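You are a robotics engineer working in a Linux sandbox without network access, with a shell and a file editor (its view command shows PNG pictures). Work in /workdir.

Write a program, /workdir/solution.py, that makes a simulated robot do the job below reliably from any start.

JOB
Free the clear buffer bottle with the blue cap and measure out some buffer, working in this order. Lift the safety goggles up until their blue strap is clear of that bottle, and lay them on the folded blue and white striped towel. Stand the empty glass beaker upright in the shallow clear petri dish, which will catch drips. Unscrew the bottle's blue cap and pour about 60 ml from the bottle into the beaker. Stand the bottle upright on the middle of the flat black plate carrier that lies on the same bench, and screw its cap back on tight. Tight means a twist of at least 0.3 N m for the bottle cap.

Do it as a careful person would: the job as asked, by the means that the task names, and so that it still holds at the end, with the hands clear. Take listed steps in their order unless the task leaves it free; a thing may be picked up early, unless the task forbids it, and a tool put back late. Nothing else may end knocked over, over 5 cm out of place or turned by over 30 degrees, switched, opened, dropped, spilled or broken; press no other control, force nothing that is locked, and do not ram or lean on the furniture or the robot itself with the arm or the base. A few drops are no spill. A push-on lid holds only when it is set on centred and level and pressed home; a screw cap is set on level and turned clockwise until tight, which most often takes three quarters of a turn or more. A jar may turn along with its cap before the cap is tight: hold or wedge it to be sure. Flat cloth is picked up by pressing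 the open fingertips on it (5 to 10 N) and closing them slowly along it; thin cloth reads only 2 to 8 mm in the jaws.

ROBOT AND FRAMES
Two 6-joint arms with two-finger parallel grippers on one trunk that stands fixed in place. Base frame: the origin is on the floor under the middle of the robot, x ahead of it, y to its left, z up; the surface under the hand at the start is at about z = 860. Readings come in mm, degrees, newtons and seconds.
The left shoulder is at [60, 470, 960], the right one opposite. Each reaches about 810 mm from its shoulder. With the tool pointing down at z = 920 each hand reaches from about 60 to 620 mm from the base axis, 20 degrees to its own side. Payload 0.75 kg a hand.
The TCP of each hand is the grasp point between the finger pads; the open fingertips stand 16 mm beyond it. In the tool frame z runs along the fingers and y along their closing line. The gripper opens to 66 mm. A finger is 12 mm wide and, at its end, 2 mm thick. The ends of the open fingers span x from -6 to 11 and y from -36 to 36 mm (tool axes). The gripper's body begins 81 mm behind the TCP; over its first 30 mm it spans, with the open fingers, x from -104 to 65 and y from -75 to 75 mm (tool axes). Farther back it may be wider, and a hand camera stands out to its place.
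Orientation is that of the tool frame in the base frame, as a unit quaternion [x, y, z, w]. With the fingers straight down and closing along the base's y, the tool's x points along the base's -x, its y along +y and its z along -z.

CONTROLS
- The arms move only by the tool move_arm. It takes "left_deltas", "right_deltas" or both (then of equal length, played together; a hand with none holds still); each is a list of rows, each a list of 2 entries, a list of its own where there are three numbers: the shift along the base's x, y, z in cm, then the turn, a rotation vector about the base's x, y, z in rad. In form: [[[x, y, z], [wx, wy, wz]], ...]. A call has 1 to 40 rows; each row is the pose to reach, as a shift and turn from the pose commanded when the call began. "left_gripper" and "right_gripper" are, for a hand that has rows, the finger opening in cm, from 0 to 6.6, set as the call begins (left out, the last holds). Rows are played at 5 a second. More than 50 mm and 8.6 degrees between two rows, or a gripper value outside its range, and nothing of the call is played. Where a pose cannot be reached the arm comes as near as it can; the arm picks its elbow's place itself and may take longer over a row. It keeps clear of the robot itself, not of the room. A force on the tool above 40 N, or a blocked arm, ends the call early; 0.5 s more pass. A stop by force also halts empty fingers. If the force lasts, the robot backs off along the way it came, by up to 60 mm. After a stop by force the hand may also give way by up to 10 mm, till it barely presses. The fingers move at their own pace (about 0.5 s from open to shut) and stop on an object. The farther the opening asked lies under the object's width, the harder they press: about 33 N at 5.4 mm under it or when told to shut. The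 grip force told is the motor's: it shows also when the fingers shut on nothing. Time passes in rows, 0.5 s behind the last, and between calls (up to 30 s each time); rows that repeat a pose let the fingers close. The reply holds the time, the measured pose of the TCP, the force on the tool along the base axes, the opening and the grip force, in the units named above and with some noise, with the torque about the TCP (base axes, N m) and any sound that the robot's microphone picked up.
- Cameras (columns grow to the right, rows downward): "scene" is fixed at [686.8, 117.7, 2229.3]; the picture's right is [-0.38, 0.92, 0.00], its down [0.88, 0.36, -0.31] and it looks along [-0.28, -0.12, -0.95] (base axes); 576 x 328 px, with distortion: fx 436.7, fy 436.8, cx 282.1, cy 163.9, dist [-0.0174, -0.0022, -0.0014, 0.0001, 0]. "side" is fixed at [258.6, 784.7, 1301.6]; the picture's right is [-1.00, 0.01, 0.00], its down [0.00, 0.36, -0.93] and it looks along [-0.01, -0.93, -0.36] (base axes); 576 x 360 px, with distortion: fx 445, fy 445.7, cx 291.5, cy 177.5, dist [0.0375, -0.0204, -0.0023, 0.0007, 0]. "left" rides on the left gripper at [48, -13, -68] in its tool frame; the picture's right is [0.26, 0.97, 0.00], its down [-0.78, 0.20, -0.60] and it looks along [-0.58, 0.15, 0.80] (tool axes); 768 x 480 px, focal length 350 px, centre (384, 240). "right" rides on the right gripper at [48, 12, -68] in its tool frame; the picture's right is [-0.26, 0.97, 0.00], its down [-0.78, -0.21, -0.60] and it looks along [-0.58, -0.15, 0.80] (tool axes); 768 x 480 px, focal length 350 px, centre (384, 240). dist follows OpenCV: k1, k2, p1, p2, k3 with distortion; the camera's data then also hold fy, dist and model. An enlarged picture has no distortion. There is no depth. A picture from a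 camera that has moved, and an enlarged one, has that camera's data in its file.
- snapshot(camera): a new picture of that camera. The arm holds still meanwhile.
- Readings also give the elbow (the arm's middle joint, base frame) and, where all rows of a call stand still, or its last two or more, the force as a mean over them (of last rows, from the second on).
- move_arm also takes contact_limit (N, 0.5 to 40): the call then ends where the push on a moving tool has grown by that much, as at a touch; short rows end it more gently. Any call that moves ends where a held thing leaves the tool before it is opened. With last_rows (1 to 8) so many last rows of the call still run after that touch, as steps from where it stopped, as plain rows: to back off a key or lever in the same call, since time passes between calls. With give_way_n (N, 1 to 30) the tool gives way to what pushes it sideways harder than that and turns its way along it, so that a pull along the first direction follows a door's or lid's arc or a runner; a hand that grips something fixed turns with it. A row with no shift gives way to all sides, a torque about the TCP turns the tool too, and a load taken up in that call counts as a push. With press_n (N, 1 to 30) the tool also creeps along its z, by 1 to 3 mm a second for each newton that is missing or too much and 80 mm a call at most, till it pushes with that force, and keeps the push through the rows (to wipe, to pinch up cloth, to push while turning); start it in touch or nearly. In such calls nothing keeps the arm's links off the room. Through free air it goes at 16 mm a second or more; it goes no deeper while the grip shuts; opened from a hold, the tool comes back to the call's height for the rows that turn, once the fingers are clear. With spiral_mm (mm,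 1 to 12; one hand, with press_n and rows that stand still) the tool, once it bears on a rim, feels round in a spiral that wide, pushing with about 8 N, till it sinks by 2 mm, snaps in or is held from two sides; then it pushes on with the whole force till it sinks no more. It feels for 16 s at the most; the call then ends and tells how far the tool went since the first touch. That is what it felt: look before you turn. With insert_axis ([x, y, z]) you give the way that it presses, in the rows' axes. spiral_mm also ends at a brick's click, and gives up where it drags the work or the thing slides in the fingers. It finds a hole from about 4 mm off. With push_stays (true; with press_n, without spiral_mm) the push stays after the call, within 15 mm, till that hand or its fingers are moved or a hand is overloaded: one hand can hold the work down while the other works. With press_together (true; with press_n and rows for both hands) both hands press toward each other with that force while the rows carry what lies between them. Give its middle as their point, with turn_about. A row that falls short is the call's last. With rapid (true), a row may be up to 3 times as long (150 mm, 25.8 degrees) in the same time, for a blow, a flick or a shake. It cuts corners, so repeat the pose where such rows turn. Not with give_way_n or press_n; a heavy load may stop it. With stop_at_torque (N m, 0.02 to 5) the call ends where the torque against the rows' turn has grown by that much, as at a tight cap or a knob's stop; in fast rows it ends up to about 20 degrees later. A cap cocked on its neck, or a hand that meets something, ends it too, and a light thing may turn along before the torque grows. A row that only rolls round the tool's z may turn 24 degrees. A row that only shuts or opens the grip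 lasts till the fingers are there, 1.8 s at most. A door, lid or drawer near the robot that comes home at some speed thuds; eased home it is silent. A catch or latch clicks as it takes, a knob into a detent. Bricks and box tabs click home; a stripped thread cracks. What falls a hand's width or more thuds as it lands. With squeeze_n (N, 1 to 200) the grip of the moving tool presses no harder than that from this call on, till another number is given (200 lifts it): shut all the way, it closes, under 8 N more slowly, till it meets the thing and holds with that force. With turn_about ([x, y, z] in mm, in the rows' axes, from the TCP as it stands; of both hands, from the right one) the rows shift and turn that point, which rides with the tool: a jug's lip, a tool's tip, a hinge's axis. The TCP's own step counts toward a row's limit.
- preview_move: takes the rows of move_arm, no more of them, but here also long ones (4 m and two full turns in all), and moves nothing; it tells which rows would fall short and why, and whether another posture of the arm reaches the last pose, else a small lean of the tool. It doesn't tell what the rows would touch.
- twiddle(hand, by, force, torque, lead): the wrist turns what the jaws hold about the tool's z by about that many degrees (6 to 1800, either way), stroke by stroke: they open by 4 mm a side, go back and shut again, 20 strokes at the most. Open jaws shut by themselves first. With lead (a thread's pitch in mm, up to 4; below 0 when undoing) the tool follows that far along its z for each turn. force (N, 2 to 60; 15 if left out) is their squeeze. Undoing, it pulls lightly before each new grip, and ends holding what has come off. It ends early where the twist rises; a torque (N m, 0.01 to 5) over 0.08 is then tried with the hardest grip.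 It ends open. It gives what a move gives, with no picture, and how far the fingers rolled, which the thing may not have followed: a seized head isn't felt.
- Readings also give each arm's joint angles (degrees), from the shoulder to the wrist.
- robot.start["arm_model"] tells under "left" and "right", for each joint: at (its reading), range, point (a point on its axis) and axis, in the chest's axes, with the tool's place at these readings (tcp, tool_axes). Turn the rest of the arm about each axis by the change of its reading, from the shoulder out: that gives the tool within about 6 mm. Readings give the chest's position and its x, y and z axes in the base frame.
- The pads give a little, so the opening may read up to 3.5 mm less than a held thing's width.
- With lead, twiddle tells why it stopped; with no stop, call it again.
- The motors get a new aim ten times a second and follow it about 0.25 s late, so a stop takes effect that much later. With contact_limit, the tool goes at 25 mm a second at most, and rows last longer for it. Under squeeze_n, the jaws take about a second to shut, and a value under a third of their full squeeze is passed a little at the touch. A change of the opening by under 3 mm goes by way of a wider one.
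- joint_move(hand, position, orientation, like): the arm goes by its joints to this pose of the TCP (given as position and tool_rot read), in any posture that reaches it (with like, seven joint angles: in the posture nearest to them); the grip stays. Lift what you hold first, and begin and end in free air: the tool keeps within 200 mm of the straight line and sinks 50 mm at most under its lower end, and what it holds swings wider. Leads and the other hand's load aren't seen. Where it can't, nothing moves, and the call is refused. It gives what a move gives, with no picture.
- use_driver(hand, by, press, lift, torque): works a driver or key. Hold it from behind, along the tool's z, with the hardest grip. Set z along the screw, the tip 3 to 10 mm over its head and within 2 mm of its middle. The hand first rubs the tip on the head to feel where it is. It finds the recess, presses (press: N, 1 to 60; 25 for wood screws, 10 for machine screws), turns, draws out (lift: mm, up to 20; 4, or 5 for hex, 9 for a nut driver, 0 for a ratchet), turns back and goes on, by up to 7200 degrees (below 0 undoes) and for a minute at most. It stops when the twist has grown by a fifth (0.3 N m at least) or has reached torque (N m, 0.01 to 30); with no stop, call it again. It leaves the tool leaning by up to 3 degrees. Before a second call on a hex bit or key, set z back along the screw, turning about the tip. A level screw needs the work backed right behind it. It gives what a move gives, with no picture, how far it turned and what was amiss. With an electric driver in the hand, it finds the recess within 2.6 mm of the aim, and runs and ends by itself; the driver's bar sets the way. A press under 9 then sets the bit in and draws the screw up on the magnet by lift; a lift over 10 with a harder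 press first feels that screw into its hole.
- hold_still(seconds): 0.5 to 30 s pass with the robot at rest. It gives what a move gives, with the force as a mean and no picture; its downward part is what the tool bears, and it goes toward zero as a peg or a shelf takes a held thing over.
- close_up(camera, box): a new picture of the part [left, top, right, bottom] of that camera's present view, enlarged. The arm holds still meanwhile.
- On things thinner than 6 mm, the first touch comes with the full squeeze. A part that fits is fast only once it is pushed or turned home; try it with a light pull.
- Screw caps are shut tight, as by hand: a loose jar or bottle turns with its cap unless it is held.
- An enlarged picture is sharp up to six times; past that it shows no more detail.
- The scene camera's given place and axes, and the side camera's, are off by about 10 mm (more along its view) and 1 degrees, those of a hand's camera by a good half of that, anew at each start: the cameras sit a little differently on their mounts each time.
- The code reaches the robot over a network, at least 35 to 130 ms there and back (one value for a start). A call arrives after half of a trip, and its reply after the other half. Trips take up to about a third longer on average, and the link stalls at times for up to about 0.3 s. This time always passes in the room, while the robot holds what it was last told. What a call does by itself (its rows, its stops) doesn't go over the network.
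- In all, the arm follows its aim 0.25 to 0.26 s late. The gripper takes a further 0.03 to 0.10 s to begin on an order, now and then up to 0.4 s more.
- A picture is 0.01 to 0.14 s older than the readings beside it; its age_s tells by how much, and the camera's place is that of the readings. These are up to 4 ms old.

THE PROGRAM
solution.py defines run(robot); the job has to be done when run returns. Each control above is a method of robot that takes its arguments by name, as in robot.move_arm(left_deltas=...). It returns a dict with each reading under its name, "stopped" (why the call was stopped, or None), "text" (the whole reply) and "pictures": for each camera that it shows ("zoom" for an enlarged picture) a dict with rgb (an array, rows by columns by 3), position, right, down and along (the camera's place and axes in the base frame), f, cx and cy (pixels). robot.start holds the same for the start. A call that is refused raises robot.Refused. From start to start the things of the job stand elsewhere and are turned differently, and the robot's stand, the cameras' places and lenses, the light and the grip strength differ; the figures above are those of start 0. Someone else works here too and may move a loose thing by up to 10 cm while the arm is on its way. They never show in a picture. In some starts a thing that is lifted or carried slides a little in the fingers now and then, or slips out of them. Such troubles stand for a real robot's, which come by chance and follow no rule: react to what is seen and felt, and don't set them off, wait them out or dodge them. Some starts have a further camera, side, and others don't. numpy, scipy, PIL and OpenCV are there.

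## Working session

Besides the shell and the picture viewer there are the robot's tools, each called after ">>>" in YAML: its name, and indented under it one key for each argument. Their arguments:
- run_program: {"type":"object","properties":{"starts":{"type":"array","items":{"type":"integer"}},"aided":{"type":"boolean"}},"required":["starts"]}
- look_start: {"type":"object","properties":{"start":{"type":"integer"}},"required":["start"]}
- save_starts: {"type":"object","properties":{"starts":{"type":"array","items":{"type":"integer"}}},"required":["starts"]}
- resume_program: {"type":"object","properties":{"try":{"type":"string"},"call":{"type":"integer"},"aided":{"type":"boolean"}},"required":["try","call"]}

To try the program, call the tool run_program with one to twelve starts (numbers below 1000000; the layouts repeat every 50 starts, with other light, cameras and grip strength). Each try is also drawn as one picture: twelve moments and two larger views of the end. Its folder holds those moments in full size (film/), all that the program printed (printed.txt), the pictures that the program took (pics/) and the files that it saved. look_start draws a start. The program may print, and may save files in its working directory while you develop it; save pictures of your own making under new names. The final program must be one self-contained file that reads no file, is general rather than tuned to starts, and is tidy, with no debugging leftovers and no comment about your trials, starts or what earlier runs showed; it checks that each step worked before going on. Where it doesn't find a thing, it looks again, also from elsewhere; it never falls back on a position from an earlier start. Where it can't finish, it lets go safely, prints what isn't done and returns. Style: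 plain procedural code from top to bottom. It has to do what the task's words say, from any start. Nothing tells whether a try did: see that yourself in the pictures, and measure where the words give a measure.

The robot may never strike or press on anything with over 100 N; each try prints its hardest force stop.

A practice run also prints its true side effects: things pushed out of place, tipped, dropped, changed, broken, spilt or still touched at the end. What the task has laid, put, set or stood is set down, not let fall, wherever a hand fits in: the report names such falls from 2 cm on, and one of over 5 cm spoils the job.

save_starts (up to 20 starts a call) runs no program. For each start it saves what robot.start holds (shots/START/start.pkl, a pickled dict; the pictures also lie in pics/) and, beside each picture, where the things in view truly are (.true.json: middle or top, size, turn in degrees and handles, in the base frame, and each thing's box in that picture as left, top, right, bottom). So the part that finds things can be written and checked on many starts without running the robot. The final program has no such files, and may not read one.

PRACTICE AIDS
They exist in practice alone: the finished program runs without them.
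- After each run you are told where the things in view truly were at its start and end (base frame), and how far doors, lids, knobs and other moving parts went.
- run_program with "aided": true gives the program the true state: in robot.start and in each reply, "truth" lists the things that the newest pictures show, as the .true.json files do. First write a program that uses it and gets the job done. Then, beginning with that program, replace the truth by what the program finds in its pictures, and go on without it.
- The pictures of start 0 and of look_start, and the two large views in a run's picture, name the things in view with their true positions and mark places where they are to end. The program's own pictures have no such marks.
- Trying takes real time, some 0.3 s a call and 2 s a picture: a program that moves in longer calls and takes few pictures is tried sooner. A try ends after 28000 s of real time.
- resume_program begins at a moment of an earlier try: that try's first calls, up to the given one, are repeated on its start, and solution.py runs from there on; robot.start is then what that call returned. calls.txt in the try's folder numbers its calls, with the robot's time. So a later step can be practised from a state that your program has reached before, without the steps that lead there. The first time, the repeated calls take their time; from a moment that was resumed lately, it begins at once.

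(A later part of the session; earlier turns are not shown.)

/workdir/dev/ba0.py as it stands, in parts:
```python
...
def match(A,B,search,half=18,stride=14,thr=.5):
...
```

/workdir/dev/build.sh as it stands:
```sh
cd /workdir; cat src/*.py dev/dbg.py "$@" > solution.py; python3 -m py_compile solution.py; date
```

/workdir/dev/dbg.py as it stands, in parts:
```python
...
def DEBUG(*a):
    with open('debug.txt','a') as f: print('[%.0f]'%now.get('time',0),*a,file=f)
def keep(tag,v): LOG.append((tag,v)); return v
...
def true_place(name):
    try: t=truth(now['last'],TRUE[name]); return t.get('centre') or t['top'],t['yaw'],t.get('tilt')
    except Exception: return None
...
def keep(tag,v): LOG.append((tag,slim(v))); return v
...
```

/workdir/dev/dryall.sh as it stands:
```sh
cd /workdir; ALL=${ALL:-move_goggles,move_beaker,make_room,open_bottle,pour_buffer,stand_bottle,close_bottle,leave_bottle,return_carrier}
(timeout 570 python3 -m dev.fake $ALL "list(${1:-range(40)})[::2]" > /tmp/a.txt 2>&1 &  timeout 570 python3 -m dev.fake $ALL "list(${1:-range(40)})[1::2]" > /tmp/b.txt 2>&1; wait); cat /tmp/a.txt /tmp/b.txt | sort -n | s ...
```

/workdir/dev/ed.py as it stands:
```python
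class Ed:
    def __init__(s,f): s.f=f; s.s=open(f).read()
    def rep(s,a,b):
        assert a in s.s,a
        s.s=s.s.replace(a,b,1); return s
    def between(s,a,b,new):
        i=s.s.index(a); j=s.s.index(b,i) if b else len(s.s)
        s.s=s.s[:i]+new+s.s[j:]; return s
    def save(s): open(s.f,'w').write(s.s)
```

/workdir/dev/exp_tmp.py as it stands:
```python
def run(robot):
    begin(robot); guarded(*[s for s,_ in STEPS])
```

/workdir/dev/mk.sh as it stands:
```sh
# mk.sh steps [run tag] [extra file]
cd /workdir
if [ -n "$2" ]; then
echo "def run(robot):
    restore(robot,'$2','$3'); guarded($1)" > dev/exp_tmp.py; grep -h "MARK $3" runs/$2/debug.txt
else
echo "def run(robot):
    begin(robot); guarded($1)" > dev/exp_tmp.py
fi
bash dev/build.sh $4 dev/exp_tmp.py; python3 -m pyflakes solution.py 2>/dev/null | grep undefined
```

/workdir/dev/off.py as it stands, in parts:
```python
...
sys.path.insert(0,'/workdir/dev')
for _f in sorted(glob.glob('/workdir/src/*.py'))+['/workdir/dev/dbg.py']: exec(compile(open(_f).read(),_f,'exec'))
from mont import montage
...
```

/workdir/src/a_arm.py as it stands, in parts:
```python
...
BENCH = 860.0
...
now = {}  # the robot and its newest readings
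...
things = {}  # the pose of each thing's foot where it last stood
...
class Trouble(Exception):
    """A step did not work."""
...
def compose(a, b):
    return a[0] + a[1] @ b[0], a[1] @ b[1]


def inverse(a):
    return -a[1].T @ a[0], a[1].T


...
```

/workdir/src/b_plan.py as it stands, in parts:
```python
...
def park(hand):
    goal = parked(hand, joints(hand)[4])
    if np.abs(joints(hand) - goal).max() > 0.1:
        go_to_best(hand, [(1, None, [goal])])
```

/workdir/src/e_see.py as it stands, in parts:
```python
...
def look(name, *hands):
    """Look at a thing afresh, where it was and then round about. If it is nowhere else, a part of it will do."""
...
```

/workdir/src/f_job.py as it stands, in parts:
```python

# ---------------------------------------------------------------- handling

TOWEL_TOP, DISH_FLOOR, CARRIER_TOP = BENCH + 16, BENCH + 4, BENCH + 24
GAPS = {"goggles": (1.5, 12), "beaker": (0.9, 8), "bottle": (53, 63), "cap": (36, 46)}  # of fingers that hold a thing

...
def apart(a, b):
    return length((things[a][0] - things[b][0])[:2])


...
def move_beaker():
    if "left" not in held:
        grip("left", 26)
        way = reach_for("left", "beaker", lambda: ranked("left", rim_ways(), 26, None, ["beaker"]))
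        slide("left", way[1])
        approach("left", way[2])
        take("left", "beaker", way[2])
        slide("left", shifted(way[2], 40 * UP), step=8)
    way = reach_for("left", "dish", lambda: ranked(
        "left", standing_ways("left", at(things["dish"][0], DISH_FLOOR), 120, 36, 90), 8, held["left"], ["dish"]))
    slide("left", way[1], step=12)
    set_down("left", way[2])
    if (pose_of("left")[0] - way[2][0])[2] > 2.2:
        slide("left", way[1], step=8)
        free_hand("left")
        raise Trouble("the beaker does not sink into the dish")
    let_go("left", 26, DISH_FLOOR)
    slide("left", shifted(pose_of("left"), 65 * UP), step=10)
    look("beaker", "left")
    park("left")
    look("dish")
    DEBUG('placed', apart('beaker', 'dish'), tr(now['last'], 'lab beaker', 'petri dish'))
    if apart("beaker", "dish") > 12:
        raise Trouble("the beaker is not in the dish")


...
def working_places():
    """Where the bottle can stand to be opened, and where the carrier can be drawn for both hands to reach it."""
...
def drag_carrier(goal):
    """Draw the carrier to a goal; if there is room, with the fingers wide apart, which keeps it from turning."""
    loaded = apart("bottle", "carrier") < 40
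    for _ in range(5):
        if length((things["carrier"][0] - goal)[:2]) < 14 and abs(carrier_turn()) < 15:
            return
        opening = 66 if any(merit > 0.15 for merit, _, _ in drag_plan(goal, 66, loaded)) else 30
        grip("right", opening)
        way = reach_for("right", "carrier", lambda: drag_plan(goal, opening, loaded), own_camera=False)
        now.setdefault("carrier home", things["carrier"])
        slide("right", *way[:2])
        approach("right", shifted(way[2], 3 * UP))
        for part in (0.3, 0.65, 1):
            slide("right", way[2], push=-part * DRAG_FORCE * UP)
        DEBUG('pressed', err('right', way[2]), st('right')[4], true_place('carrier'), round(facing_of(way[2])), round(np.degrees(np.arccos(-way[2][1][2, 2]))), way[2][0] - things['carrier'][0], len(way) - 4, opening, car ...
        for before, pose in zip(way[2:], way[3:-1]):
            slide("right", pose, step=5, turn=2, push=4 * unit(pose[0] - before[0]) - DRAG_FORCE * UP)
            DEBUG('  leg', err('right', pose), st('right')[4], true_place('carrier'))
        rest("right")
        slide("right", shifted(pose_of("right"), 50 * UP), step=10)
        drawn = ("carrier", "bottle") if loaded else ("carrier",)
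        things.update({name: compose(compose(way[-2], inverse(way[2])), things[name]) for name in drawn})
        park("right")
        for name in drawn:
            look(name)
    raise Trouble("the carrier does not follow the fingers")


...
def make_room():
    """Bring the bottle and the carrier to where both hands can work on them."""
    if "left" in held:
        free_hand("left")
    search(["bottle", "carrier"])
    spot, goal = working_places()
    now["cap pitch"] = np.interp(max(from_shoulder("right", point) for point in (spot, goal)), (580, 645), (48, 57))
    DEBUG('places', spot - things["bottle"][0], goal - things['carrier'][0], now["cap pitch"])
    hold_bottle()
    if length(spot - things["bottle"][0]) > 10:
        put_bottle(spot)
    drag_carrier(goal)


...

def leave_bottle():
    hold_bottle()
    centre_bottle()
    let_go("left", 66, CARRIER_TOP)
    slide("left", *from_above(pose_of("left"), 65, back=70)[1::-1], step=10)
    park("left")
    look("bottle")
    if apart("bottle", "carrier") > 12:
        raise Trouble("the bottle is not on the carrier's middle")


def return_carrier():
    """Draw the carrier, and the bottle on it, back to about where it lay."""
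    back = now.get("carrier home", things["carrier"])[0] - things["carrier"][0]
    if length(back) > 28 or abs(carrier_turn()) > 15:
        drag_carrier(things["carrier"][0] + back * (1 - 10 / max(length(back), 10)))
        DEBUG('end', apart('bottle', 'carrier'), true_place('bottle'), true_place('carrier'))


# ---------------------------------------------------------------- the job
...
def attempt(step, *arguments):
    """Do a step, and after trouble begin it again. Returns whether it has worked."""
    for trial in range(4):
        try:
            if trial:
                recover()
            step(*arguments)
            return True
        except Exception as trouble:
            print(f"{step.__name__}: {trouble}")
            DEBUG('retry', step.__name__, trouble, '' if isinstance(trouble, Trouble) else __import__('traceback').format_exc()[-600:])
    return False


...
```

```bash
cd /workdir && grep -a -A40 "MARK close_bottle" runs/045_start54/debug.txt | cut -c1-200; echo; grep -a -A48 "MARK make_room" runs/045_start67/debug.txt | cut -c1-200; grep -a -A12 "MARK make_room" runs/044_start67/debug.txt | cut -c1-200;  grep -a "SLID bottle" runs/04[0-5]*/debug.txt | awk -F'[][]' '{split($4,a," "); if (a[1]*a[1]+a[2]*a[2]+a[3]*a[3]>60) print}' | cut -c1-150
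```

```text
[667] MARK close_bottle call 328
[668] sight bottle 0.96 [-1.8   2.75  0.  ] [501.13  -6.73 884.  ] ([503.0, -7.0, 959.0], -96.0, 3)
[672] over [ 0.1  1.6  9.5 -0.4 -0.3  0.4] true-model [ 1.4 -0.6  1.7] tilt true 3 model 0.5
[674] down [ 0.8  1.1 -0.3 -0.1  0.4  0.2] true-model [ 1.8 -0.2  1.2] tilt true 3 model 0.4
[678] sight bottle 0.97 [6.8  2.68 0.  ] [514.48   0.73 884.  ] ([512.0, -2.0, 958.0], -95.0, 0)
[680] take bottle 59.1 [-1.9 -1.8  4.7  1.6 -2.2  0.3] true-model [-2.5 -2.3  0.1] tilt true 1 model 0.0
[681] sight bottle 0.97 [-1.43 -0.23  0.  ] [511.02  -0.95 884.  ] ([509.0, -3.0, 958.0], -96.0, 1)
[696] locate bottle 0.91 [512.68  -0.47 884.  ] 0.0 ['scene'] true ([510.0, -3.0, 958.0], -96.0, 0)
[696] cpu 0.4
[696] MARK leave_bottle call 347
[709] locate carrier 0.87 [507.32  -2.78 860.  ] 341.0 ['scene'] true ([505.0, -5.0, 884.0], -109.0, None)
[720] pressed [-1.4  1.2  0.9 -0.1 -0.   0.5] [-12.4, -18.7, 23.0] ([505.0, -5.0, 884.0], -109.0, None) -1 40 [-46.7   14.74  41.4 ] 3 66 0.0
[722]   leg [-3.2  2.8  0.8  0.   0.1  1.3] [-18.8, -14.2, 23.8] ([549.0, -21.0, 884.0], -108.0, None)
[725]   leg [-3.7  2.9  1.  -0.1  0.1  1.4] [-24.2, -16.3, 24.0] ([586.0, -44.0, 884.0], -108.0, None)
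[728]   leg [-1.4  1.2  1.   0.1  0.1  1. ] [9.9, 20.6, 21.0] ([614.0, -74.0, 884.0], -106.0, None)
[739] locate bottle 0.87 [641.02 -90.92 884.  ] 0.0 ['scene'] true ([638.0, -94.0, 958.0], -59.0, 0)
[739] locate bottle 0.69 [641.93 -90.83 884.  ] 0.0 ['scene'] true ([638.0, -94.0, 958.0], -59.0, 0)
[739] locate carrier 0.92 [616.96 -71.65 860.  ] 344.0 ['scene'] true ([614.0, -74.0, 884.0], -106.0, None)
[752] locate carrier 0.92 [616.99 -71.68 860.  ] 344.0 ['scene'] true ([614.0, -74.0, 884.0], -106.0, None)
[762] pressed [ 0.8 -1.6  0.9 -0.1 -0.1 -0.3] [14.9, 15.1, 24.8] ([614.0, -74.0, 884.0], -106.0, None) -1 40 [-47.41  12.49  41.4 ] 6 66 -3.000000000000014
[764]   leg [-3.4  3.4  0.8  0.   0.2  0.9] [11.6, 20.5, 22.0] ([629.0, -89.0, 884.0], -106.0, None)
[766]   leg [-2.3  2.7  0.7 -0.   0.1  0.7] [10.0, 18.1, 21.6] ([644.0, -111.0, 884.0], -107.0, None)
[768]   leg [-2.9  3.   0.9 -0.1  0.2  0.8] [12.8, 19.1, 20.8] ([649.0, -132.0, 884.0], -106.0, None)
[770]   leg [-3.4  5.5  1.1  0.   0.1  1.2] [15.3, 19.8, 19.4] ([646.0, -151.0, 884.0], -106.0, None)
[772]   leg [-2.1  4.4  1.   0.   0.3  0.5] [17.4, 18.0, 17.5] ([636.0, -175.0, 884.0], -106.0, None)
[774]   leg [-1.3  3.6  1.   0.   0.1  0.6] [16.4, 16.4, 18.5] ([622.0, -197.0, 884.0], -106.0, None)
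[784] locate bottle 0.9 [ 650.88 -214.41  884.  ] 0.0 ['scene'] true ([647.0, -216.0, 958.0], -59.0, 0)
[784] locate bottle 0.66 [ 651.12 -214.29  884.  ] 0.0 ['scene'] true ([647.0, -216.0, 958.0], -59.0, 0)
[784] locate carrier 0.9 [ 625.73 -195.23  860.  ] 344.0 ['scene'] true ([622.0, -197.0, 884.0], -106.0, None)
[784] locate carrier 0.81 [ 625.98 -195.24  860.  ] 344.0 ['scene'] true ([622.0, -197.0, 884.0], -106.0, None)
[784] end 31.54709500216045 ([647.0, -216.0, 958.0], -59.0, 0) ([622.0, -197.0, 884.0], -106.0, None)
[784] cpu 13.0
[784] MARK return_carrier call 391

[263] MARK make_room call 143
[265] sight bottle 0.95 [-0.54 -0.66  0.  ] [374.68  -2.1  860.  ] ([375.0, 0.0, 934.0], -89.0, 1)
[282] stroke 48 [ 2.5 -1.7 -0.7  0.1  0.2 -0.5] [-19.7, -17.1, -5.5] cap-b [ 0.  0. 70.] 48 tilt 0 0 b [375.0, 0.0, 934.0] -90
[292] stroke 96 [ 1.  -2.3 -0.5  0.  -0.1 -0. ] [-18.5, -15.3, 0.6] cap-b [ 0.  0. 71.] 97 tilt 0 0 b [374.0, -1.0, 934.0] -90
[302] stroke 144 [ 0.7 -0.3 -1.2 -0.6 -0.1 -0.4] [-20.8, -14.3, -6.5] cap-b [ 0.  0. 71.] 144 tilt 0 0 b [374.0, -1.0, 934.0] -90
[312] stroke 192 [-0.  -1.6  1.6  0.1  0.1 -0.1] [-19.0, -15.9, 0.0] cap-b [ 0.  0. 72.] 192 tilt 0 0 b [374.0, -2.0, 934.0] -90
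[322] stroke 240 [-0.4 -1.   0.7  0.1  0.1 -0.3] [-17.8, -12.7, 0.6] cap-b [ 0.  0. 72.] 240 tilt 0 0 b [374.0, -2.0, 934.0] -90
[332] stroke 288 [-1.2 -0.6  2.7  0.3 -0.2 -0.2] [-18.0, -13.7, -4.3] cap-b [-1.  1. 75.] 288 tilt 0 1 b [374.0, -2.0, 934.0] -90
[334] pull [ 0.41 -0.37 11.69] [-0.1, 1.4, -7.9] cap-b [-1.  0. 87.] 288 tilt 0 0 b [374.0, -2.0, 934.0] -90
[336] pull [ 0.21 -1.17 24.24] [-1.8, -1.3, -8.7] cap-b [ -1.   0. 100.] 287 tilt 0 0 b [374.0, -2.0, 934.0] -90
[337] cap true-model [-0.7  3.4  0.6] tilt true 0 model 0.2
[348] cpu 1.1
[348] MARK open_bottle call 181
[348] locate beaker 0.9 [408.24 191.55 864.  ] 0.0 ['scene'] true ([413.0, 210.0, 911.0], 177.0, 0)
[348] locate beaker 0.88 [407.62 191.95 864.  ] 0.0 ['scene'] true ([413.0, 210.0, 911.0], 177.0, 0)
[351] SLID bottle [26.  0.  3.] tilt off 0 z 934.0 gap 59.1
[360] pour (-36.4481149336248, -1) true-model [ -2.3   3.  -26.4] tilt true 0 model 0.2
[366] lip true-model [ 10.6  22.3 -12.2] tilt true 60 model 59.6
[366] collar [ 13.41  19.28 -13.91] 0.7537721
[384] over [ 0.5  0.7  2.7 -0.4  0.   0. ] true-model [-0.2  2.6  1.4] tilt true 0 model 0.4
[385] down [ 0.2  1.2 -1.3 -0.1 -0.3  0.3] true-model [0.  3.  1.3] tilt true 0 model 0.3
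[389] sight collar 0.97 [0.   1.22 0.  ] [375.42   0.11 860.  ] ([375.0, 2.0, 934.0], -92.0, 0)
[395] take bottle 59.3 [-2.1  0.2  1.6 -0.1 -0.1 -0. ] true-model [-1.1  1.8 -0. ] tilt true 0 model 0.0
[395] retry pour_buffer the bottle has slid in the fingers 
[399] locate carrier 0.91 [545.75 -90.97 860.  ] 24.0 ['scene'] true ([545.0, -88.0, 884.0], -65.0, None)
[399] locate beaker 0.9 [408.25 191.55 864.  ] 0.0 ['scene'] true ([413.0, 210.0, 911.0], 177.0, 0)
[399] locate beaker 0.88 [407.64 191.96 864.  ] 0.0 ['scene'] true ([413.0, 210.0, 911.0], 177.0, 0)
[399] locate dish 0.83 [411.75 206.85 860.  ] 0.0 ['scene'] true ([408.0, 209.0, 867.0], 7.0, 0)
[399] locate towel 0.69 [ 287.59 -190.57  860.  ] -80.53767395019531 ['scene'] true ([287.0, -191.0, 868.0], 9.0, 0)
[399] locate goggles 0.82 [ 279.99 -186.92  876.  ] 15.0 ['scene'] true ([282.0, -185.0, 914.0], -75.0, 1)
[399] locate beaker 0.9 [408.23 191.55 864.  ] 0.0 ['scene'] true ([413.0, 210.0, 911.0], 177.0, 0)
[399] locate beaker 0.88 [407.63 191.94 864.  ] 0.0 ['scene'] true ([413.0, 210.0, 911.0], 177.0, 0)
[404] SLID bottle [28.  0.  5.] tilt off -1 z 934.0 gap 60.7
[413] pour (-36.4481149336248, -1) true-model [ -2.4   2.8 -29.2] tilt true 1 model 0.6
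[418] lip true-model [ 13.1  23.  -14.3] tilt true 60 model 59.9
[418] collar [ 15.46  21.28 -15.26] 0.74829376
[435] over [ 0.9  1.2  2.8 -0.4 -0.2 -0.1] true-model [-0.4  2.   1.3] tilt true 1 model 0.5
[437] down [ 0.6  1.6 -1.6  0.2  0.2  0.2] true-model [0.2 2.3 1.5] tilt true 0 model 0.3
[441] sight collar 0.97 [0.78 0.22 0.  ] [376.31   2.17 860.  ] ([376.0, 4.0, 934.0], -87.0, 0)
[447] take bottle 59.5 [ 0.1  1.  -0.4 -0.1 -0.4 -0.1] true-model [-0.9  2.4 -0. ] tilt true 0 model 0.0
[447] retry pour_buffer the bottle has slid in the fingers 
[451] locate carrier 0.91 [545.75 -90.96 860.  ] 24.0 ['scene'] true ([545.0, -88.0, 884.0], -65.0, None)
[451] locate beaker 0.9 [408.26 191.55 864.  ] 0.0 ['scene'] true ([413.0, 210.0, 911.0], 177.0, 0)
[451] locate beaker 0.88 [407.63 191.93 864.  ] 0.0 ['scene'] true ([413.0, 210.0, 911.0], 177.0, 0)
[451] locate dish 0.83 [411.81 206.84 860.  ] 0.0 ['scene'] true ([408.0, 209.0, 867.0], 7.0, 0)
[451] locate towel 0.69 [ 287.59 -190.57  860.  ] -80.53767395019531 ['scene'] true ([287.0, -191.0, 868.0], 9.0, 0)
[451] locate goggles 0.82 [ 279.99 -186.74  876.  ] 15.0 ['scene'] true ([282.0, -185.0, 914.0], -75.0, 1)
[451] locate beaker 0.9 [408.25 191.56 864.  ] 0.0 ['scene'] true ([413.0, 210.0, 911.0], 177.0, 0)
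[451] locate beaker 0.88 [407.66 191.94 864.  ] 0.0 ['scene'] true ([413.0, 210.0, 911.0], 177.0, 0)
[235] MARK make_room call 145
[237] sight bottle 0.95 [-0.4  -0.72  0.  ] [374.81  -2.75 860.  ] ([375.0, -1.0, 934.0], -89.0, 0)
[254] stroke 48 [ 2.2 -1.5  0.6  0.4 -0.1 -0.9] [-19.2, -15.5, -6.0] cap-b [-1.  0. 70.] 47 tilt 0 0 b [376.0, -1.0, 934.0] -89
[264] stroke 96 [ 1.7 -2.4 -0.7  0.3 -0.1 -0.2] [-20.1, -14.5, -8.4] cap-b [ 0. -1. 71.] 95 tilt 0 1 b [375.0, -1.0, 934.0] -89
[274] stroke 144 [ 0.2 -0.7  0.6  0.2  0.2  0. ] [-20.9, -15.0, 0.5] cap-b [ 0.  0. 71.] 143 tilt 0 0 b [374.0, -2.0, 934.0] -89
[284] stroke 192 [ 1.5 -0.7  0.9  0.5  0.  -0.5] [-18.9, -14.5, 0.6] cap-b [ 0.  0. 72.] 190 tilt 0 0 b [375.0, -1.0, 934.0] -89
[294] stroke 240 [ 2.9 -1.5  0.6  0.3  0.1 -0.3] [-19.3, -16.7, 0.2] cap-b [ 0.  0. 72.] 238 tilt 0 0 b [376.0, 0.0, 934.0] -89
[304] stroke 288 [ 2.6 -1.   2.3  0.8 -0.1 -0.4] [-18.2, -14.6, -4.3] cap-b [-1.  1. 76.] 286 tilt 0 1 b [376.0, 0.0, 934.0] -89
[306] pull [ 0.81  0.5  12.04] [2.2, 3.0, -5.9] cap-b [ 0.  1. 88.] 286 tilt 0 1 b [376.0, 0.0, 934.0] -89
[308] pull [-0.12  1.91 25.1 ] [-0.5, 0.2, -7.0] cap-b [ -1.   3. 101.] 286 tilt 0 1 b [376.0, 0.0, 934.0] -89
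[309] cap true-model [-0.7  2.5  1.3] tilt true 1 model 0.6
[320] cpu 0.8
[320] MARK open_bottle call 183
runs/040_start72/debug.txt:[223] SLID bottle [22.  0.  2.] tilt off -1 z 934.0 gap 58.4
runs/042_start126/debug.txt:[330] SLID bottle [26.  0.  5.] tilt off -1 z 934.0 gap 59.4
runs/042_start126/debug.txt:[467] SLID bottle [-1. -0. -9.] tilt off 12 z 961.0 gap 57.5
runs/042_start72/debug.txt:[206] SLID bottle [21.  0.  2.] tilt off 0 z 934.0 gap 58.4
runs/042_start72/debug.txt:[352] SLID bottle [ 2.  1. -9.] tilt off 5 z 1088.0 gap 57.0
runs/044_start67/debug.txt:[322] SLID bottle [22.  0.  2.] tilt off 1 z 937.0 gap 59.3
runs/044_start80/debug.txt:[338] SLID bottle [125.  -1.  31.] tilt off 0 z 934.0 gap 0.2
runs/045_start67/debug.txt:[351] SLID bottle [26.  0.  3.] tilt off 0 z 934.0 gap 59.1
runs/045_start67/debug.txt:[404] SLID bottle [28.  0.  5.] tilt off -1 z 934.0 gap 60.7
```

```bash
cd /workdir && python3 - <<'E'
import sys; sys.path.insert(0,'dev')
from ed import Ed
e=Ed('src/f_job.py')
e.rep('''        drawn = ("carrier", "bottle") if loaded else ("carrier",)
        things.update({name: compose(compose(way[-2], inverse(way[2])), things[name]) for name in drawn})
        park("right")
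        for name in drawn:
            look(name)
''','''        for name in ["carrier"] + ["bottle"] * loaded:
            things[name] = compose(compose(way[-2], inverse(way[2])), things[name])
        if loaded:
            with contextlib.suppress(Trouble):
                look("bottle")
        park("right")
        for name in ["carrier"] + ["bottle"] * loaded:
            look(name)
''')
e.rep('''    loaded = apart("bottle", "carrier") < 40
''','''    loaded = bool(things["bottle"][0][2] > BENCH + 10)
''')
e.rep('''    spot, goal = working_places()
''','''    spot, goal = working_places()
    now["working place"] = goal
''')
e.rep('''def leave_bottle():
''','''def check_bottle():
    look("bottle")
    if apart("bottle", "carrier") > 12:
        raise Trouble("the bottle is not on the carrier's middle")


def leave_bottle():
''')
e.rep('''    park("left")
    look("bottle")
    if apart("bottle", "carrier") > 12:
        raise Trouble("the bottle is not on the carrier's middle")
''','''    park("left")
    check_bottle()
''')
e.rep('''    back = now.get("carrier home", things["carrier"])[0] - things["carrier"][0]
''','''    if "left" in held or apart("bottle", "carrier") > 12:
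        drag_carrier(now["working place"])
        leave_bottle()
    back = now.get("carrier home", things["carrier"])[0] - things["carrier"][0]
''')
e.rep('''        DEBUG('end', apart('bottle', 'carrier'), true_place('bottle'), true_place('carrier'))
''','''    DEBUG('end', apart('bottle', 'carrier'), true_place('bottle'), true_place('carrier'))
    check_bottle()
''')
e.rep("for trial in range(4):\n        try:","for trial in range(6):\n        try:")
e.save()
E
cat > /tmp/mv.py <<'E'
import re,glob,numpy as np
for f in sorted(glob.glob('/workdir/runs/0[34]*/debug.txt')):
    last={}
    step=''
    for l in open(f,errors='ignore'):
        m=re.match(r'\[(\d+)\] MARK (\w+)',l)
        if m: step=m[2]
        m=re.match(r'\[(\d+)\] take (\w+)',l)
        if m: last[m[2]]=None
        if re.match(r'\[\d+\] pressed',l): last['carrier']=None
        m=re.match(r'\[(\d+)\] locate (\w+) .*true \(\[([-\d.]+), ([-\d.]+)',l)
        if m:
            p=np.array([float(m[3]),float(m[4])])
            if last.get(m[2],0) is None: continue
            if m[2] in last and np.linalg.norm(p-last[m[2]])>12: print(f.split('/')[-2],m[1],step,m[2],last[m[2]],p)
            last[m[2]]=p
E
python3 /tmp/mv.py; ls runs | grep -c start
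```

```text
035_start5 138 move_goggles beaker [263. 245.] [283. 154.]
044_start54 135 move_goggles beaker [401. 260.] [417. 328.]
109
```

```bash
cd /workdir && cat > dev/final.py <<'E'
"""Build the tidy solution from src/."""
import glob, re, sys
out=[]
for f in sorted(glob.glob('/workdir/src/*.py')):
    for line in open(f).read().split('\n'):
        if re.match(r"\s*(DEBUG\(|keep\(|now\['beaker at pour'\])", line): continue
        assert 'DEBUG' not in line and 'keep(' not in line, line
        out.append(line.rstrip())
text='\n'.join(out).strip()+'\n'
text=re.sub(r'\n{4,}','\n\n\n',text)
text=re.sub(r'\n+# -------','\n\n\n# -------',text)
open(sys.argv[1],'w').write(text)
E
python3 dev/final.py /tmp/final.py && python3 -m py_compile /tmp/final.py && python3 -m pyflakes /tmp/final.py; wc /tmp/final.py; awk 'length>120' /tmp/final.py | wc -l; awk 'length>125' /tmp/final.py | wc -l; python3 - <<'E'
import ast,re
t=open('/tmp/final.py').read(); tree=ast.parse(t)
names=[n.name for n in tree.body if isinstance(n,(ast.FunctionDef,ast.ClassDef))]
for n in tree.body:
    if isinstance(n,ast.Assign):
        for x in ast.walk(n.targets[0]):
            if isinstance(x,ast.Name): names.append(x.id)
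used=[x.id for x in ast.walk(tree) if isinstance(x,ast.Name) and isinstance(x.ctx,ast.Load)]
print([n for n in names if n not in used])
print(sorted(set(re.findall(r'now(?:\[|\.get\(|\.setdefault\()"([^"]+)"',t))))
E
(timeout 500 bash dev/dryall.sh "[4,14,17,35]"); bash dev/mk.sh "*[s for s,_ in STEPS]"
```

```text
 1863 10574 82770 /tmp/final.py
16
0
[]
['back edge', 'cap loosened', 'cap pitch', 'carrier home', 'clutter', 'empty beaker', 'open', 'pouring', 'right_torque', 'robot', 'whole', 'working place']
4 18s 372s spot [-75  30] goal [-120  204]|bott .78|put_ .74|carr .59 e.9|over .44 e.7|tilt .83|pour .82 e.9|carr .59|over .47 e.7|over .37 e.7|carr .25 e.5|carr .70
14 21s 315s  goal [-12 120]|bott 1.00|carr 1.00|over .67 e.7|tilt .80|pour .93|carr .62 e.7|over .65 e.9|over .49 e.7|carr .55 e.7
17 17s 303s  goal [-48   0]|bott 1.00|carr 1.00|over .66 e.7|tilt .83|pour 1.00|carr .60 e.7|over .65 e.8|over .50 e.8|carr .74
35 18s 329s spot [-60  30] goal [-120  168]|bott .81 e.9|put_ .92|carr .95|over .61 e.9|tilt .83|pour 1.00|carr .42 e.7|over .29 e.5|over .11 e.5|carr .54 e.5
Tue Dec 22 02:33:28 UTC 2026
python3.13: No module named pyflakes
```

>>> run_program:
  starts: [54,64,52,58,65,66,68,71,73,74]
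  aided: true

```text
start 54: the program ran to its end; ended at 816 s after 425 calls; force stops 0; side effects: none; picture: runs/046_start54/film.png
truly, at the start (base frame, mm): safety goggles middle [465.0, 50.0, 897.0], turned -90.0 degrees; blotting towel top [422.0, -187.0, 876.0], turned -13.0 degrees; lab beaker middle [401.0, 260.0, 907.0], turned -168.0 degrees; petri dish top [533.0, 255.0, 864.0], turned 10.0 degrees; buffer bottle middle [475.0, 50.0, 934.0], turned -90.0 degrees; bench carrier top [628.0, -216.0, 884.0], turned -109.0 degrees; bottle cap middle [475.0, 50.0, 1003.0], turned -90.0 degrees; blotting towel middle [422.0, -187.0, 868.0], turned -13.0 degrees; petri dish middle [533.0, 255.0, 867.0], turned 10.0 degrees
truly, at the end (base frame, mm): safety goggles middle [424.0, -186.0, 913.0], turned -100.0 degrees; blotting towel top [422.0, -187.0, 876.0], turned -13.0 degrees; lab beaker middle [537.0, 256.0, 911.0], turned -158.0 degrees; petri dish top [533.0, 255.0, 864.0], turned 10.0 degrees; buffer bottle middle [627.0, -205.0, 958.0], turned -91.0 degrees; bench carrier top [626.0, -209.0, 884.0], turned -109.0 degrees
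truly, parts that move: bench plate reader open key slides from 0 (shut) to 3 (open) mm: -0 at the start, -0 to -0 on the way, -0 at the end; bench plate reader read key slides from 0 (shut) to 3 (open) mm: -0 at the start, -0 to -0 on the way, -0 at the end; bench plate reader tray slides from 0 (shut) to 190 (open) mm: 0 at the start, 0 to 0 on the way, 0 at the end; incubator door turns from 0 (shut) to 115 (open) degrees: 0 at the start, 0 to 0 on the way, 0 at the end; barcode scan key slides from 0 (shut) to 3 (open) mm: -0 at the start, -0 to -0 on the way, -0 at the end; dispenser wash key slides from 0 (shut) to 3 (open) mm: -0 at the start, -0 to -0 on the way, -0 at the end; dispenser fill key slides from 0 (shut) to 3 (open) mm: -0 at the start, -0 to -0 on the way, -0 at the end
The beaker holds about 62 ml.

start 64: the program ran to its end; ended at 700 s after 349 calls; force stops 0; side effects: none; picture: runs/046_start64/film.png
truly, at the start (base frame, mm): safety goggles middle [365.0, 0.0, 897.0], turned -90.0 degrees; blotting towel top [302.0, -199.0, 876.0], turned -12.0 degrees; lab beaker middle [248.0, 211.0, 907.0], turned -8.0 degrees; petri dish top [384.0, 286.0, 864.0], turned -80.0 degrees; buffer bottle middle [375.0, 0.0, 934.0], turned -90.0 degrees; bench carrier top [530.0, -221.0, 884.0], turned 57.0 degrees; bottle cap middle [375.0, 0.0, 1003.0], turned -90.0 degrees; blotting towel middle [302.0, -199.0, 868.0], turned -12.0 degrees; petri dish middle [384.0, 286.0, 867.0], turned -80.0 degrees; plate carrier middle [526.0, -218.0, 875.0], turned 57.0 degrees; plate lid middle [570.0, 120.0, 872.0], turned -6.0 degrees; microplate middle [570.0, 120.0, 867.0], turned -6.0 degrees
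truly, at the end (base frame, mm): safety goggles middle [302.0, -193.0, 914.0], turned -91.0 degrees; blotting towel top [302.0, -199.0, 876.0], turned -12.0 degrees; lab beaker middle [383.0, 285.0, 911.0], turned 16.0 degrees; petri dish top [384.0, 286.0, 864.0], turned -80.0 degrees; buffer bottle middle [530.0, -202.0, 958.0], turned -102.0 degrees; bench carrier top [528.0, -206.0, 884.0], turned 57.0 degrees
truly, parts that move: barcode scan key slides from 0 (shut) to 3 (open) mm: -0 at the start, -0 to -0 on the way, -0 at the end; dispenser wash key slides from 0 (shut) to 3 (open) mm: -0 at the start, -0 to -0 on the way, -0 at the end; dispenser fill key slides from 0 (shut) to 3 (open) mm: -0 at the start, -0 to -0 on the way, -0 at the end; bench plate reader open key slides from 0 (shut) to 3 (open) mm: -0 at the start, -0 to -0 on the way, -0 at the end; bench plate reader read key slides from 0 (shut) to 3 (open) mm: -0 at the start, -0 to -0 on the way, -0 at the end; bench plate reader tray slides from 0 (shut) to 190 (open) mm: 0 at the start, 0 to 0 on the way, 0 at the end; incubator door turns from 0 (shut) to 115 (open) degrees: 0 at the start, 0 to 0 on the way, 0 at the end
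The beaker holds about 63 ml.

start 52: the program ran to its end; ended at 651 s after 323 calls; force stops 0; side effects: none; picture: runs/046_start52/film.png
truly, at the start (base frame, mm): safety goggles middle [365.0, 50.0, 897.0], turned -90.0 degrees; blotting towel top [285.0, -250.0, 876.0], turned -109.0 degrees; lab beaker middle [292.0, 248.0, 907.0], turned -101.0 degrees; petri dish top [429.0, 298.0, 864.0], turned 71.0 degrees; buffer bottle middle [375.0, 50.0, 934.0], turned -90.0 degrees; bench carrier top [555.0, -46.0, 884.0], turned -68.0 degrees; bottle cap middle [375.0, 50.0, 1003.0], turned -90.0 degrees; petri dish middle [429.0, 298.0, 867.0], turned 71.0 degrees; blotting towel middle [285.0, -250.0, 868.0], turned -109.0 degrees; teaching block middle [550.0, -610.0, 877.0], turned -82.0 degrees; plate lid middle [570.0, 170.0, 872.0], turned -6.0 degrees; microplate middle [570.0, 170.0, 867.0], turned -6.0 degrees; plate nest middle [570.0, 360.0, 872.0], turned -90.0 degrees; bench plate reader open key middle [671.0, -278.0, 1042.0], slid to -0.0 (shut 0.0, open 3.0)
truly, at the end (base frame, mm): safety goggles middle [284.0, -243.0, 914.0], turned -57.0 degrees; blotting towel top [285.0, -250.0, 876.0], turned -109.0 degrees; lab beaker middle [429.0, 301.0, 911.0], turned -78.0 degrees; petri dish top [429.0, 298.0, 864.0], turned 71.0 degrees; buffer bottle middle [558.0, -45.0, 958.0], turned -98.0 degrees; bench carrier top [555.0, -46.0, 884.0], turned -68.0 degrees
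truly, parts that move: bench plate reader open key slides from 0 (shut) to 3 (open) mm: -0 at the start, -0 to -0 on the way, -0 at the end; barcode scan key slides from 0 (shut) to 3 (open) mm: -0 at the start, -0 to -0 on the way, -0 at the end; dispenser wash key slides from 0 (shut) to 3 (open) mm: -0 at the start, -0 to -0 on the way, -0 at the end; bench plate reader read key slides from 0 (shut) to 3 (open) mm: -0 at the start, -0 to -0 on the way, -0 at the end; bench plate reader tray slides from 0 (shut) to 190 (open) mm: 0 at the start, 0 to 0 on the way, 0 at the end; dispenser fill key slides from 0 (shut) to 3 (open) mm: -0 at the start, -0 to -0 on the way, -0 at the end; incubator door turns from 0 (shut) to 115 (open) degrees: 0 at the start, 0 to 0 on the way, 0 at the end; incubator heat key slides from 0 (shut) to 3 (open) mm: -0 at the start, -0 to -0 on the way, -0 at the end
The beaker holds about 58 ml.

start 58: the program ran to its end; ended at 748 s after 402 calls; force stops 0; side effects: none; picture: runs/046_start58/film.png
truly, at the start (base frame, mm): safety goggles middle [365.0, 50.0, 897.0], turned -90.0 degrees; blotting towel top [333.0, -191.0, 876.0], turned -12.0 degrees; lab beaker middle [343.0, 349.0, 907.0], turned 89.0 degrees; petri dish top [446.0, 233.0, 864.0], turned 89.0 degrees; buffer bottle middle [375.0, 50.0, 934.0], turned -90.0 degrees; bench carrier top [570.0, -138.0, 884.0], turned 90.0 degrees; bottle cap middle [375.0, 50.0, 1003.0], turned -90.0 degrees; petri dish middle [446.0, 233.0, 867.0], turned 89.0 degrees; blotting towel middle [333.0, -191.0, 868.0], turned -12.0 degrees; teaching block middle [550.0, -610.0, 877.0], turned -82.0 degrees; plate lid middle [570.0, 170.0, 872.0],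 turned -6.0 degrees; microplate middle [570.0, 170.0, 867.0], turned -6.0 degrees; bench plate reader open key middle [671.0, -278.0, 1042.0], slid to -0.0 (shut 0.0, open 3.0); plate nest middle [570.0, 360.0, 872.0], turned -90.0 degrees; incubator door middle [728.0, -527.0, 1034.0], turned to 0.0 degrees (shut 0.0, open 115.0)
truly, at the end (base frame, mm): safety goggles middle [329.0, -181.0, 914.0], turned -82.0 degrees; blotting towel top [333.0, -191.0, 876.0], turned -12.0 degrees; lab beaker middle [449.0, 232.0, 911.0], turned 83.0 degrees; petri dish top [446.0, 233.0, 864.0], turned 89.0 degrees; buffer bottle middle [566.0, -120.0, 958.0], turned -101.0 degrees; bench carrier top [564.0, -124.0, 884.0], turned 90.0 degrees
truly, parts that move: bench plate reader open key slides from 0 (shut) to 3 (open) mm: -0 at the start, -0 to -0 on the way, -0 at the end; incubator door turns from 0 (shut) to 115 (open) degrees: 0 at the start, 0 to 0 on the way, 0 at the end; barcode scan key slides from 0 (shut) to 3 (open) mm: -0 at the start, -0 to -0 on the way, -0 at the end; dispenser wash key slides from 0 (shut) to 3 (open) mm: -0 at the start, -0 to -0 on the way, -0 at the end; bench plate reader read key slides from 0 (shut) to 3 (open) mm: -0 at the start, -0 to -0 on the way, -0 at the end; bench plate reader tray slides from 0 (shut) to 190 (open) mm: 0 at the start, 0 to 0 on the way, 0 at the end
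The beaker holds about 59 ml.

start 65: the program ran to its end; ended at 719 s after 369 calls; force stops 0; side effects: none; picture: runs/046_start65/film.png
truly, at the start (base frame, mm): safety goggles middle [415.0, 0.0, 897.0], turned -90.0 degrees; blotting towel top [340.0, -245.0, 876.0], turned -163.0 degrees; lab beaker middle [345.0, 154.0, 907.0], turned 59.0 degrees; petri dish top [435.0, 300.0, 864.0], turned -98.0 degrees; buffer bottle middle [425.0, 0.0, 934.0], turned -90.0 degrees; bench carrier top [590.0, -176.0, 884.0], turned -164.0 degrees; bottle cap middle [425.0, 0.0, 1003.0], turned -90.0 degrees; blotting towel middle [340.0, -245.0, 868.0], turned -163.0 degrees; petri dish middle [435.0, 300.0, 867.0], turned -98.0 degrees; plate carrier middle [591.0, -181.0, 875.0], turned -164.0 degrees
truly, at the end (base frame, mm): safety goggles middle [344.0, -239.0, 913.0], turned -78.0 degrees; blotting towel top [340.0, -245.0, 876.0], turned -163.0 degrees; lab beaker middle [433.0, 296.0, 911.0], turned 83.0 degrees; petri dish top [435.0, 300.0, 864.0], turned -98.0 degrees; buffer bottle middle [582.0, -161.0, 958.0], turned -106.0 degrees; bench carrier top [582.0, -165.0, 884.0], turned -165.0 degrees
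truly, parts that move: barcode scan key slides from 0 (shut) to 3 (open) mm: -0 at the start, -0 to -0 on the way, -0 at the end; dispenser wash key slides from 0 (shut) to 3 (open) mm: -0 at the start, -0 to -0 on the way, -0 at the end; dispenser fill key slides from 0 (shut) to 3 (open) mm: -0 at the start, -0 to -0 on the way, -0 at the end; bench plate reader read key slides from 0 (shut) to 3 (open) mm: -0 at the start, -0 to -0 on the way, -0 at the end; bench plate reader tray slides from 0 (shut) to 190 (open) mm: 0 at the start, 0 to 0 on the way, 0 at the end; incubator door turns from 0 (shut) to 115 (open) degrees: 0 at the start, 0 to 0 on the way, 0 at the end; bench plate reader open key slides from 0 (shut) to 3 (open) mm: -0 at the start, -0 to -0 on the way, -0 at the end
The beaker holds about 58 ml.

start 66: the program ran to its end; ended at 693 s after 333 calls; force stops 0; side effects: none; picture: runs/046_start66/film.png
truly, at the start (base frame, mm): safety goggles middle [365.0, 50.0, 897.0], turned -90.0 degrees; blotting towel top [318.0, -215.0, 876.0], turned -54.0 degrees; lab beaker middle [236.0, 312.0, 907.0], turned -111.0 degrees; petri dish top [432.0, 335.0, 864.0], turned 86.0 degrees; buffer bottle middle [375.0, 50.0, 934.0], turned -90.0 degrees; bench carrier top [522.0, -247.0, 884.0], turned 10.0 degrees; bottle cap middle [375.0, 50.0, 1003.0], turned -90.0 degrees; petri dish middle [432.0, 335.0, 867.0], turned 86.0 degrees; blotting towel middle [318.0, -215.0, 868.0], turned -54.0 degrees; teaching block middle [550.0, -610.0, 877.0], turned -82.0 degrees; plate lid middle [570.0, 170.0, 872.0], turned -6.0 degrees; microplate middle [570.0, 170.0, 867.0], turned -6.0 degrees; plate carrier middle [521.0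, -242.0, 875.0], turned 10.0 degrees; bench plate reader open key middle [671.0, -278.0, 1042.0], slid to -0.0 (shut 0.0, open 3.0); plate nest middle [570.0, 360.0, 872.0], turned -90.0 degrees; incubator door middle [728.0, -527.0, 1034.0], turned to 0.0 degrees (shut 0.0, open 115.0)
truly, at the end (base frame, mm): safety goggles middle [321.0, -211.0, 914.0], turned -102.0 degrees; blotting towel top [318.0, -215.0, 876.0], turned -54.0 degrees; lab beaker middle [434.0, 336.0, 911.0], turned -84.0 degrees; petri dish top [432.0, 335.0, 864.0], turned 86.0 degrees; buffer bottle middle [519.0, -228.0, 958.0], turned -103.0 degrees; bench carrier top [519.0, -229.0, 884.0], turned 11.0 degrees
truly, parts that move: bench plate reader open key slides from 0 (shut) to 3 (open) mm: -0 at the start, -0 to -0 on the way, -0 at the end; incubator door turns from 0 (shut) to 115 (open) degrees: 0 at the start, 0 to 0 on the way, 0 at the end; barcode scan key slides from 0 (shut) to 3 (open) mm: -0 at the start, -0 to -0 on the way, -0 at the end; dispenser wash key slides from 0 (shut) to 3 (open) mm: -0 at the start, -0 to -0 on the way, -0 at the end; bench plate reader read key slides from 0 (shut) to 3 (open) mm: -0 at the start, -0 to -0 on the way, -0 at the end; bench plate reader tray slides from 0 (shut) to 190 (open) mm: 0 at the start, 0 to 0 on the way, 0 at the end; dispenser fill key slides from 0 (shut) to 3 (open) mm: -0 at the start, -0 to -0 on the way, -0 at the end
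The beaker holds about 63 ml.

start 68: the program ran to its end; ended at 706 s after 350 calls; force stops 0; side effects: none; picture: runs/046_start68/film.png
truly, at the start (base frame, mm): safety goggles middle [365.0, 50.0, 897.0], turned -90.0 degrees; blotting towel top [281.0, -234.0, 876.0], turned 96.0 degrees; lab beaker middle [329.0, 368.0, 907.0], turned 140.0 degrees; petri dish top [418.0, 245.0, 864.0], turned 14.0 degrees; buffer bottle middle [375.0, 50.0, 934.0], turned -90.0 degrees; bench carrier top [539.0, -132.0, 884.0], turned 104.0 degrees; bottle cap middle [375.0, 50.0, 1003.0], turned -90.0 degrees; petri dish middle [418.0, 245.0, 867.0], turned 14.0 degrees; blotting towel middle [281.0, -234.0, 868.0], turned 96.0 degrees; teaching block middle [550.0, -610.0, 877.0], turned -82.0 degrees; plate lid middle [570.0, 170.0, 872.0], turned -6.0 degrees; microplate middle [570.0, 170.0, 867.0], turned -6.0 degrees; plate nest middle [570.0, 360.0, 872.0], turned -90.0 degrees
truly, at the end (base frame, mm): safety goggles middle [279.0, -230.0, 914.0], turned -68.0 degrees; blotting towel top [281.0, -234.0, 876.0], turned 96.0 degrees; lab beaker middle [421.0, 244.0, 911.0], turned 134.0 degrees; petri dish top [418.0, 245.0, 864.0], turned 14.0 degrees; buffer bottle middle [532.0, -118.0, 958.0], turned -103.0 degrees; bench carrier top [529.0, -118.0, 884.0], turned 104.0 degrees
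truly, parts that move: barcode scan key slides from 0 (shut) to 3 (open) mm: -0 at the start, -0 to -0 on the way, -0 at the end; dispenser wash key slides from 0 (shut) to 3 (open) mm: -0 at the start, -0 to -0 on the way, -0 at the end; bench plate reader read key slides from 0 (shut) to 3 (open) mm: -0 at the start, -0 to -0 on the way, -0 at the end; bench plate reader tray slides from 0 (shut) to 190 (open) mm: 0 at the start, 0 to 0 on the way, 0 at the end; dispenser fill key slides from 0 (shut) to 3 (open) mm: -0 at the start, -0 to -0 on the way, -0 at the end; incubator door turns from 0 (shut) to 115 (open) degrees: 0 at the start, 0 to 0 on the way, 0 at the end
The beaker holds about 61 ml.

start 71: the program ran to its end; ended at 776 s after 391 calls; force stops 0; side effects: none; picture: runs/046_start71/film.png
truly, at the start (base frame, mm): safety goggles middle [415.0, 0.0, 897.0], turned -90.0 degrees; blotting towel top [338.0, -222.0, 876.0], turned -157.0 degrees; lab beaker middle [313.0, 203.0, 907.0], turned -155.0 degrees; petri dish top [466.0, 233.0, 864.0], turned 36.0 degrees; buffer bottle middle [425.0, 0.0, 934.0], turned -90.0 degrees; bench carrier top [571.0, -264.0, 884.0], turned 102.0 degrees; bottle cap middle [425.0, 0.0, 1003.0], turned -90.0 degrees; blotting towel middle [338.0, -222.0, 868.0], turned -157.0 degrees; petri dish middle [466.0, 233.0, 867.0], turned 36.0 degrees; plate carrier middle [566.0, -265.0, 875.0], turned 102.0 degrees
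truly, at the end (base frame, mm): safety goggles middle [341.0, -212.0, 914.0], turned -105.0 degrees; blotting towel top [338.0, -221.0, 876.0], turned -157.0 degrees; lab beaker middle [467.0, 235.0, 911.0], turned -147.0 degrees; petri dish top [466.0, 233.0, 864.0], turned 36.0 degrees; buffer bottle middle [570.0, -248.0, 958.0], turned -99.0 degrees; bench carrier top [565.0, -250.0, 884.0], turned 105.0 degrees
truly, parts that move: barcode scan key slides from 0 (shut) to 3 (open) mm: -0 at the start, -0 to -0 on the way, -0 at the end; dispenser wash key slides from 0 (shut) to 3 (open) mm: -0 at the start, -0 to -0 on the way, -0 at the end; bench plate reader open key slides from 0 (shut) to 3 (open) mm: -0 at the start, -0 to -0 on the way, -0 at the end; bench plate reader read key slides from 0 (shut) to 3 (open) mm: -0 at the start, -0 to -0 on the way, -0 at the end; bench plate reader tray slides from 0 (shut) to 190 (open) mm: 0 at the start, 0 to 0 on the way, 0 at the end; incubator door turns from 0 (shut) to 115 (open) degrees: 0 at the start, 0 to 0 on the way, 0 at the end; dispenser fill key slides from 0 (shut) to 3 (open) mm: -0 at the start, -0 to -0 on the way, -0 at the end
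move_beaker: the beaker does not sink into the dish
The beaker holds about 67 ml.

start 73: the program ran to its end; ended at 730 s after 380 calls; force stops 0; side effects: none; picture: runs/046_start73/film.png
truly, at the start (base frame, mm): safety goggles middle [365.0, 50.0, 897.0], turned -90.0 degrees; blotting towel top [264.0, -213.0, 876.0], turned 174.0 degrees; lab beaker middle [282.0, 317.0, 907.0], turned -71.0 degrees; petri dish top [426.0, 291.0, 864.0], turned 180.0 degrees; buffer bottle middle [375.0, 50.0, 934.0], turned -90.0 degrees; bench carrier top [578.0, -49.0, 884.0], turned 79.0 degrees; bottle cap middle [375.0, 50.0, 1003.0], turned -90.0 degrees; petri dish middle [426.0, 291.0, 867.0], turned 180.0 degrees; blotting towel middle [264.0, -213.0, 868.0], turned 174.0 degrees; teaching block middle [550.0, -610.0, 877.0], turned -82.0 degrees; plate lid middle [570.0, 170.0, 872.0], turned -6.0 degrees; microplate middle [570.0, 170.0, 867.0], turned -6.0 degrees; bench plate reader open key middle [671.0, -278.0, 1042.0], slid to -0.0 (shut 0.0, open 3.0); plate nest middle [570.0, 360.0, 872.0], turned -90.0 degrees; incubator door middle [728.0, -527.0, 1034.0], turned to 0.0 degrees (shut 0.0, open 115.0)
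truly, at the end (base frame, mm): safety goggles middle [260.0, -208.0, 914.0], turned -67.0 degrees; blotting towel top [264.0, -213.0, 876.0], turned 174.0 degrees; lab beaker middle [425.0, 292.0, 911.0], turned -63.0 degrees; petri dish top [426.0, 291.0, 864.0], turned 180.0 degrees; buffer bottle middle [564.0, -51.0, 958.0], turned -112.0 degrees; bench carrier top [566.0, -52.0, 884.0], turned 80.0 degrees
truly, parts that move: bench plate reader open key slides from 0 (shut) to 3 (open) mm: -0 at the start, -0 to -0 on the way, -0 at the end; incubator door turns from 0 (shut) to 115 (open) degrees: 0 at the start, 0 to 0 on the way, 0 at the end; barcode scan key slides from 0 (shut) to 3 (open) mm: -0 at the start, -0 to -0 on the way, -0 at the end; dispenser wash key slides from 0 (shut) to 3 (open) mm: -0 at the start, -0 to -0 on the way, -0 at the end; bench plate reader read key slides from 0 (shut) to 3 (open) mm: -0 at the start, -0 to -0 on the way, -0 at the end; bench plate reader tray slides from 0 (shut) to 190 (open) mm: 0 at the start, 0 to 0 on the way, 0 at the end; dispenser fill key slides from 0 (shut) to 3 (open) mm: -0 at the start, -0 to -0 on the way, -0 at the end
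The beaker holds about 58 ml.

start 74: the program ran to its end; ended at 652 s after 327 calls; force stops 0; side effects: none; picture: runs/046_start74/film.png
truly, at the start (base frame, mm): safety goggles middle [365.0, 50.0, 897.0], turned -90.0 degrees; blotting towel top [282.0, -234.0, 876.0], turned 159.0 degrees; lab beaker middle [269.0, 278.0, 907.0], turned 79.0 degrees; petri dish top [421.0, 289.0, 864.0], turned 24.0 degrees; buffer bottle middle [375.0, 50.0, 934.0], turned -90.0 degrees; bench carrier top [504.0, -145.0, 884.0], turned -173.0 degrees; bottle cap middle [375.0, 50.0, 1003.0], turned -90.0 degrees; petri dish middle [421.0, 289.0, 867.0], turned 24.0 degrees; blotting towel middle [282.0, -234.0, 868.0], turned 159.0 degrees; teaching block middle [550.0, -610.0, 877.0], turned -82.0 degrees; plate lid middle [570.0, 170.0, 872.0], turned -6.0 degrees; microplate middle [570.0, 170.0, 867.0], turned -6.0 degrees; bench plate reader open key middle [671.0, -278.0, 1042.0], slid to -0.0 (shut 0.0, open 3.0); plate nest middle [570.0, 360.0, 872.0], turned -90.0 degrees; incubator door middle [728.0, -527.0, 1034.0], turned to 0.0 degrees (shut 0.0, open 115.0)
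truly, at the end (base frame, mm): safety goggles middle [279.0, -224.0, 914.0], turned -71.0 degrees; blotting towel top [282.0, -234.0, 876.0], turned 159.0 degrees; lab beaker middle [423.0, 288.0, 911.0], turned 94.0 degrees; petri dish top [421.0, 289.0, 864.0], turned 24.0 degrees; buffer bottle middle [490.0, -135.0, 958.0], turned -105.0 degrees; bench carrier top [490.0, -136.0, 884.0], turned -173.0 degrees
truly, parts that move: bench plate reader open key slides from 0 (shut) to 3 (open) mm: -0 at the start, -0 to -0 on the way, -0 at the end; incubator door turns from 0 (shut) to 115 (open) degrees: 0 at the start, 0 to 0 on the way, 0 at the end; barcode scan key slides from 0 (shut) to 3 (open) mm: -0 at the start, -0 to -0 on the way, -0 at the end; dispenser wash key slides from 0 (shut) to 3 (open) mm: -0 at the start, -0 to -0 on the way, -0 at the end; bench plate reader read key slides from 0 (shut) to 3 (open) mm: -0 at the start, -0 to -0 on the way, -0 at the end; bench plate reader tray slides from 0 (shut) to 190 (open) mm: 0 at the start, 0 to 0 on the way, 0 at the end; incubator heat key slides from 0 (shut) to 3 (open) mm: -0 at the start, -0 to -0 on the way, -0 at the end
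The beaker holds about 63 ml.
```

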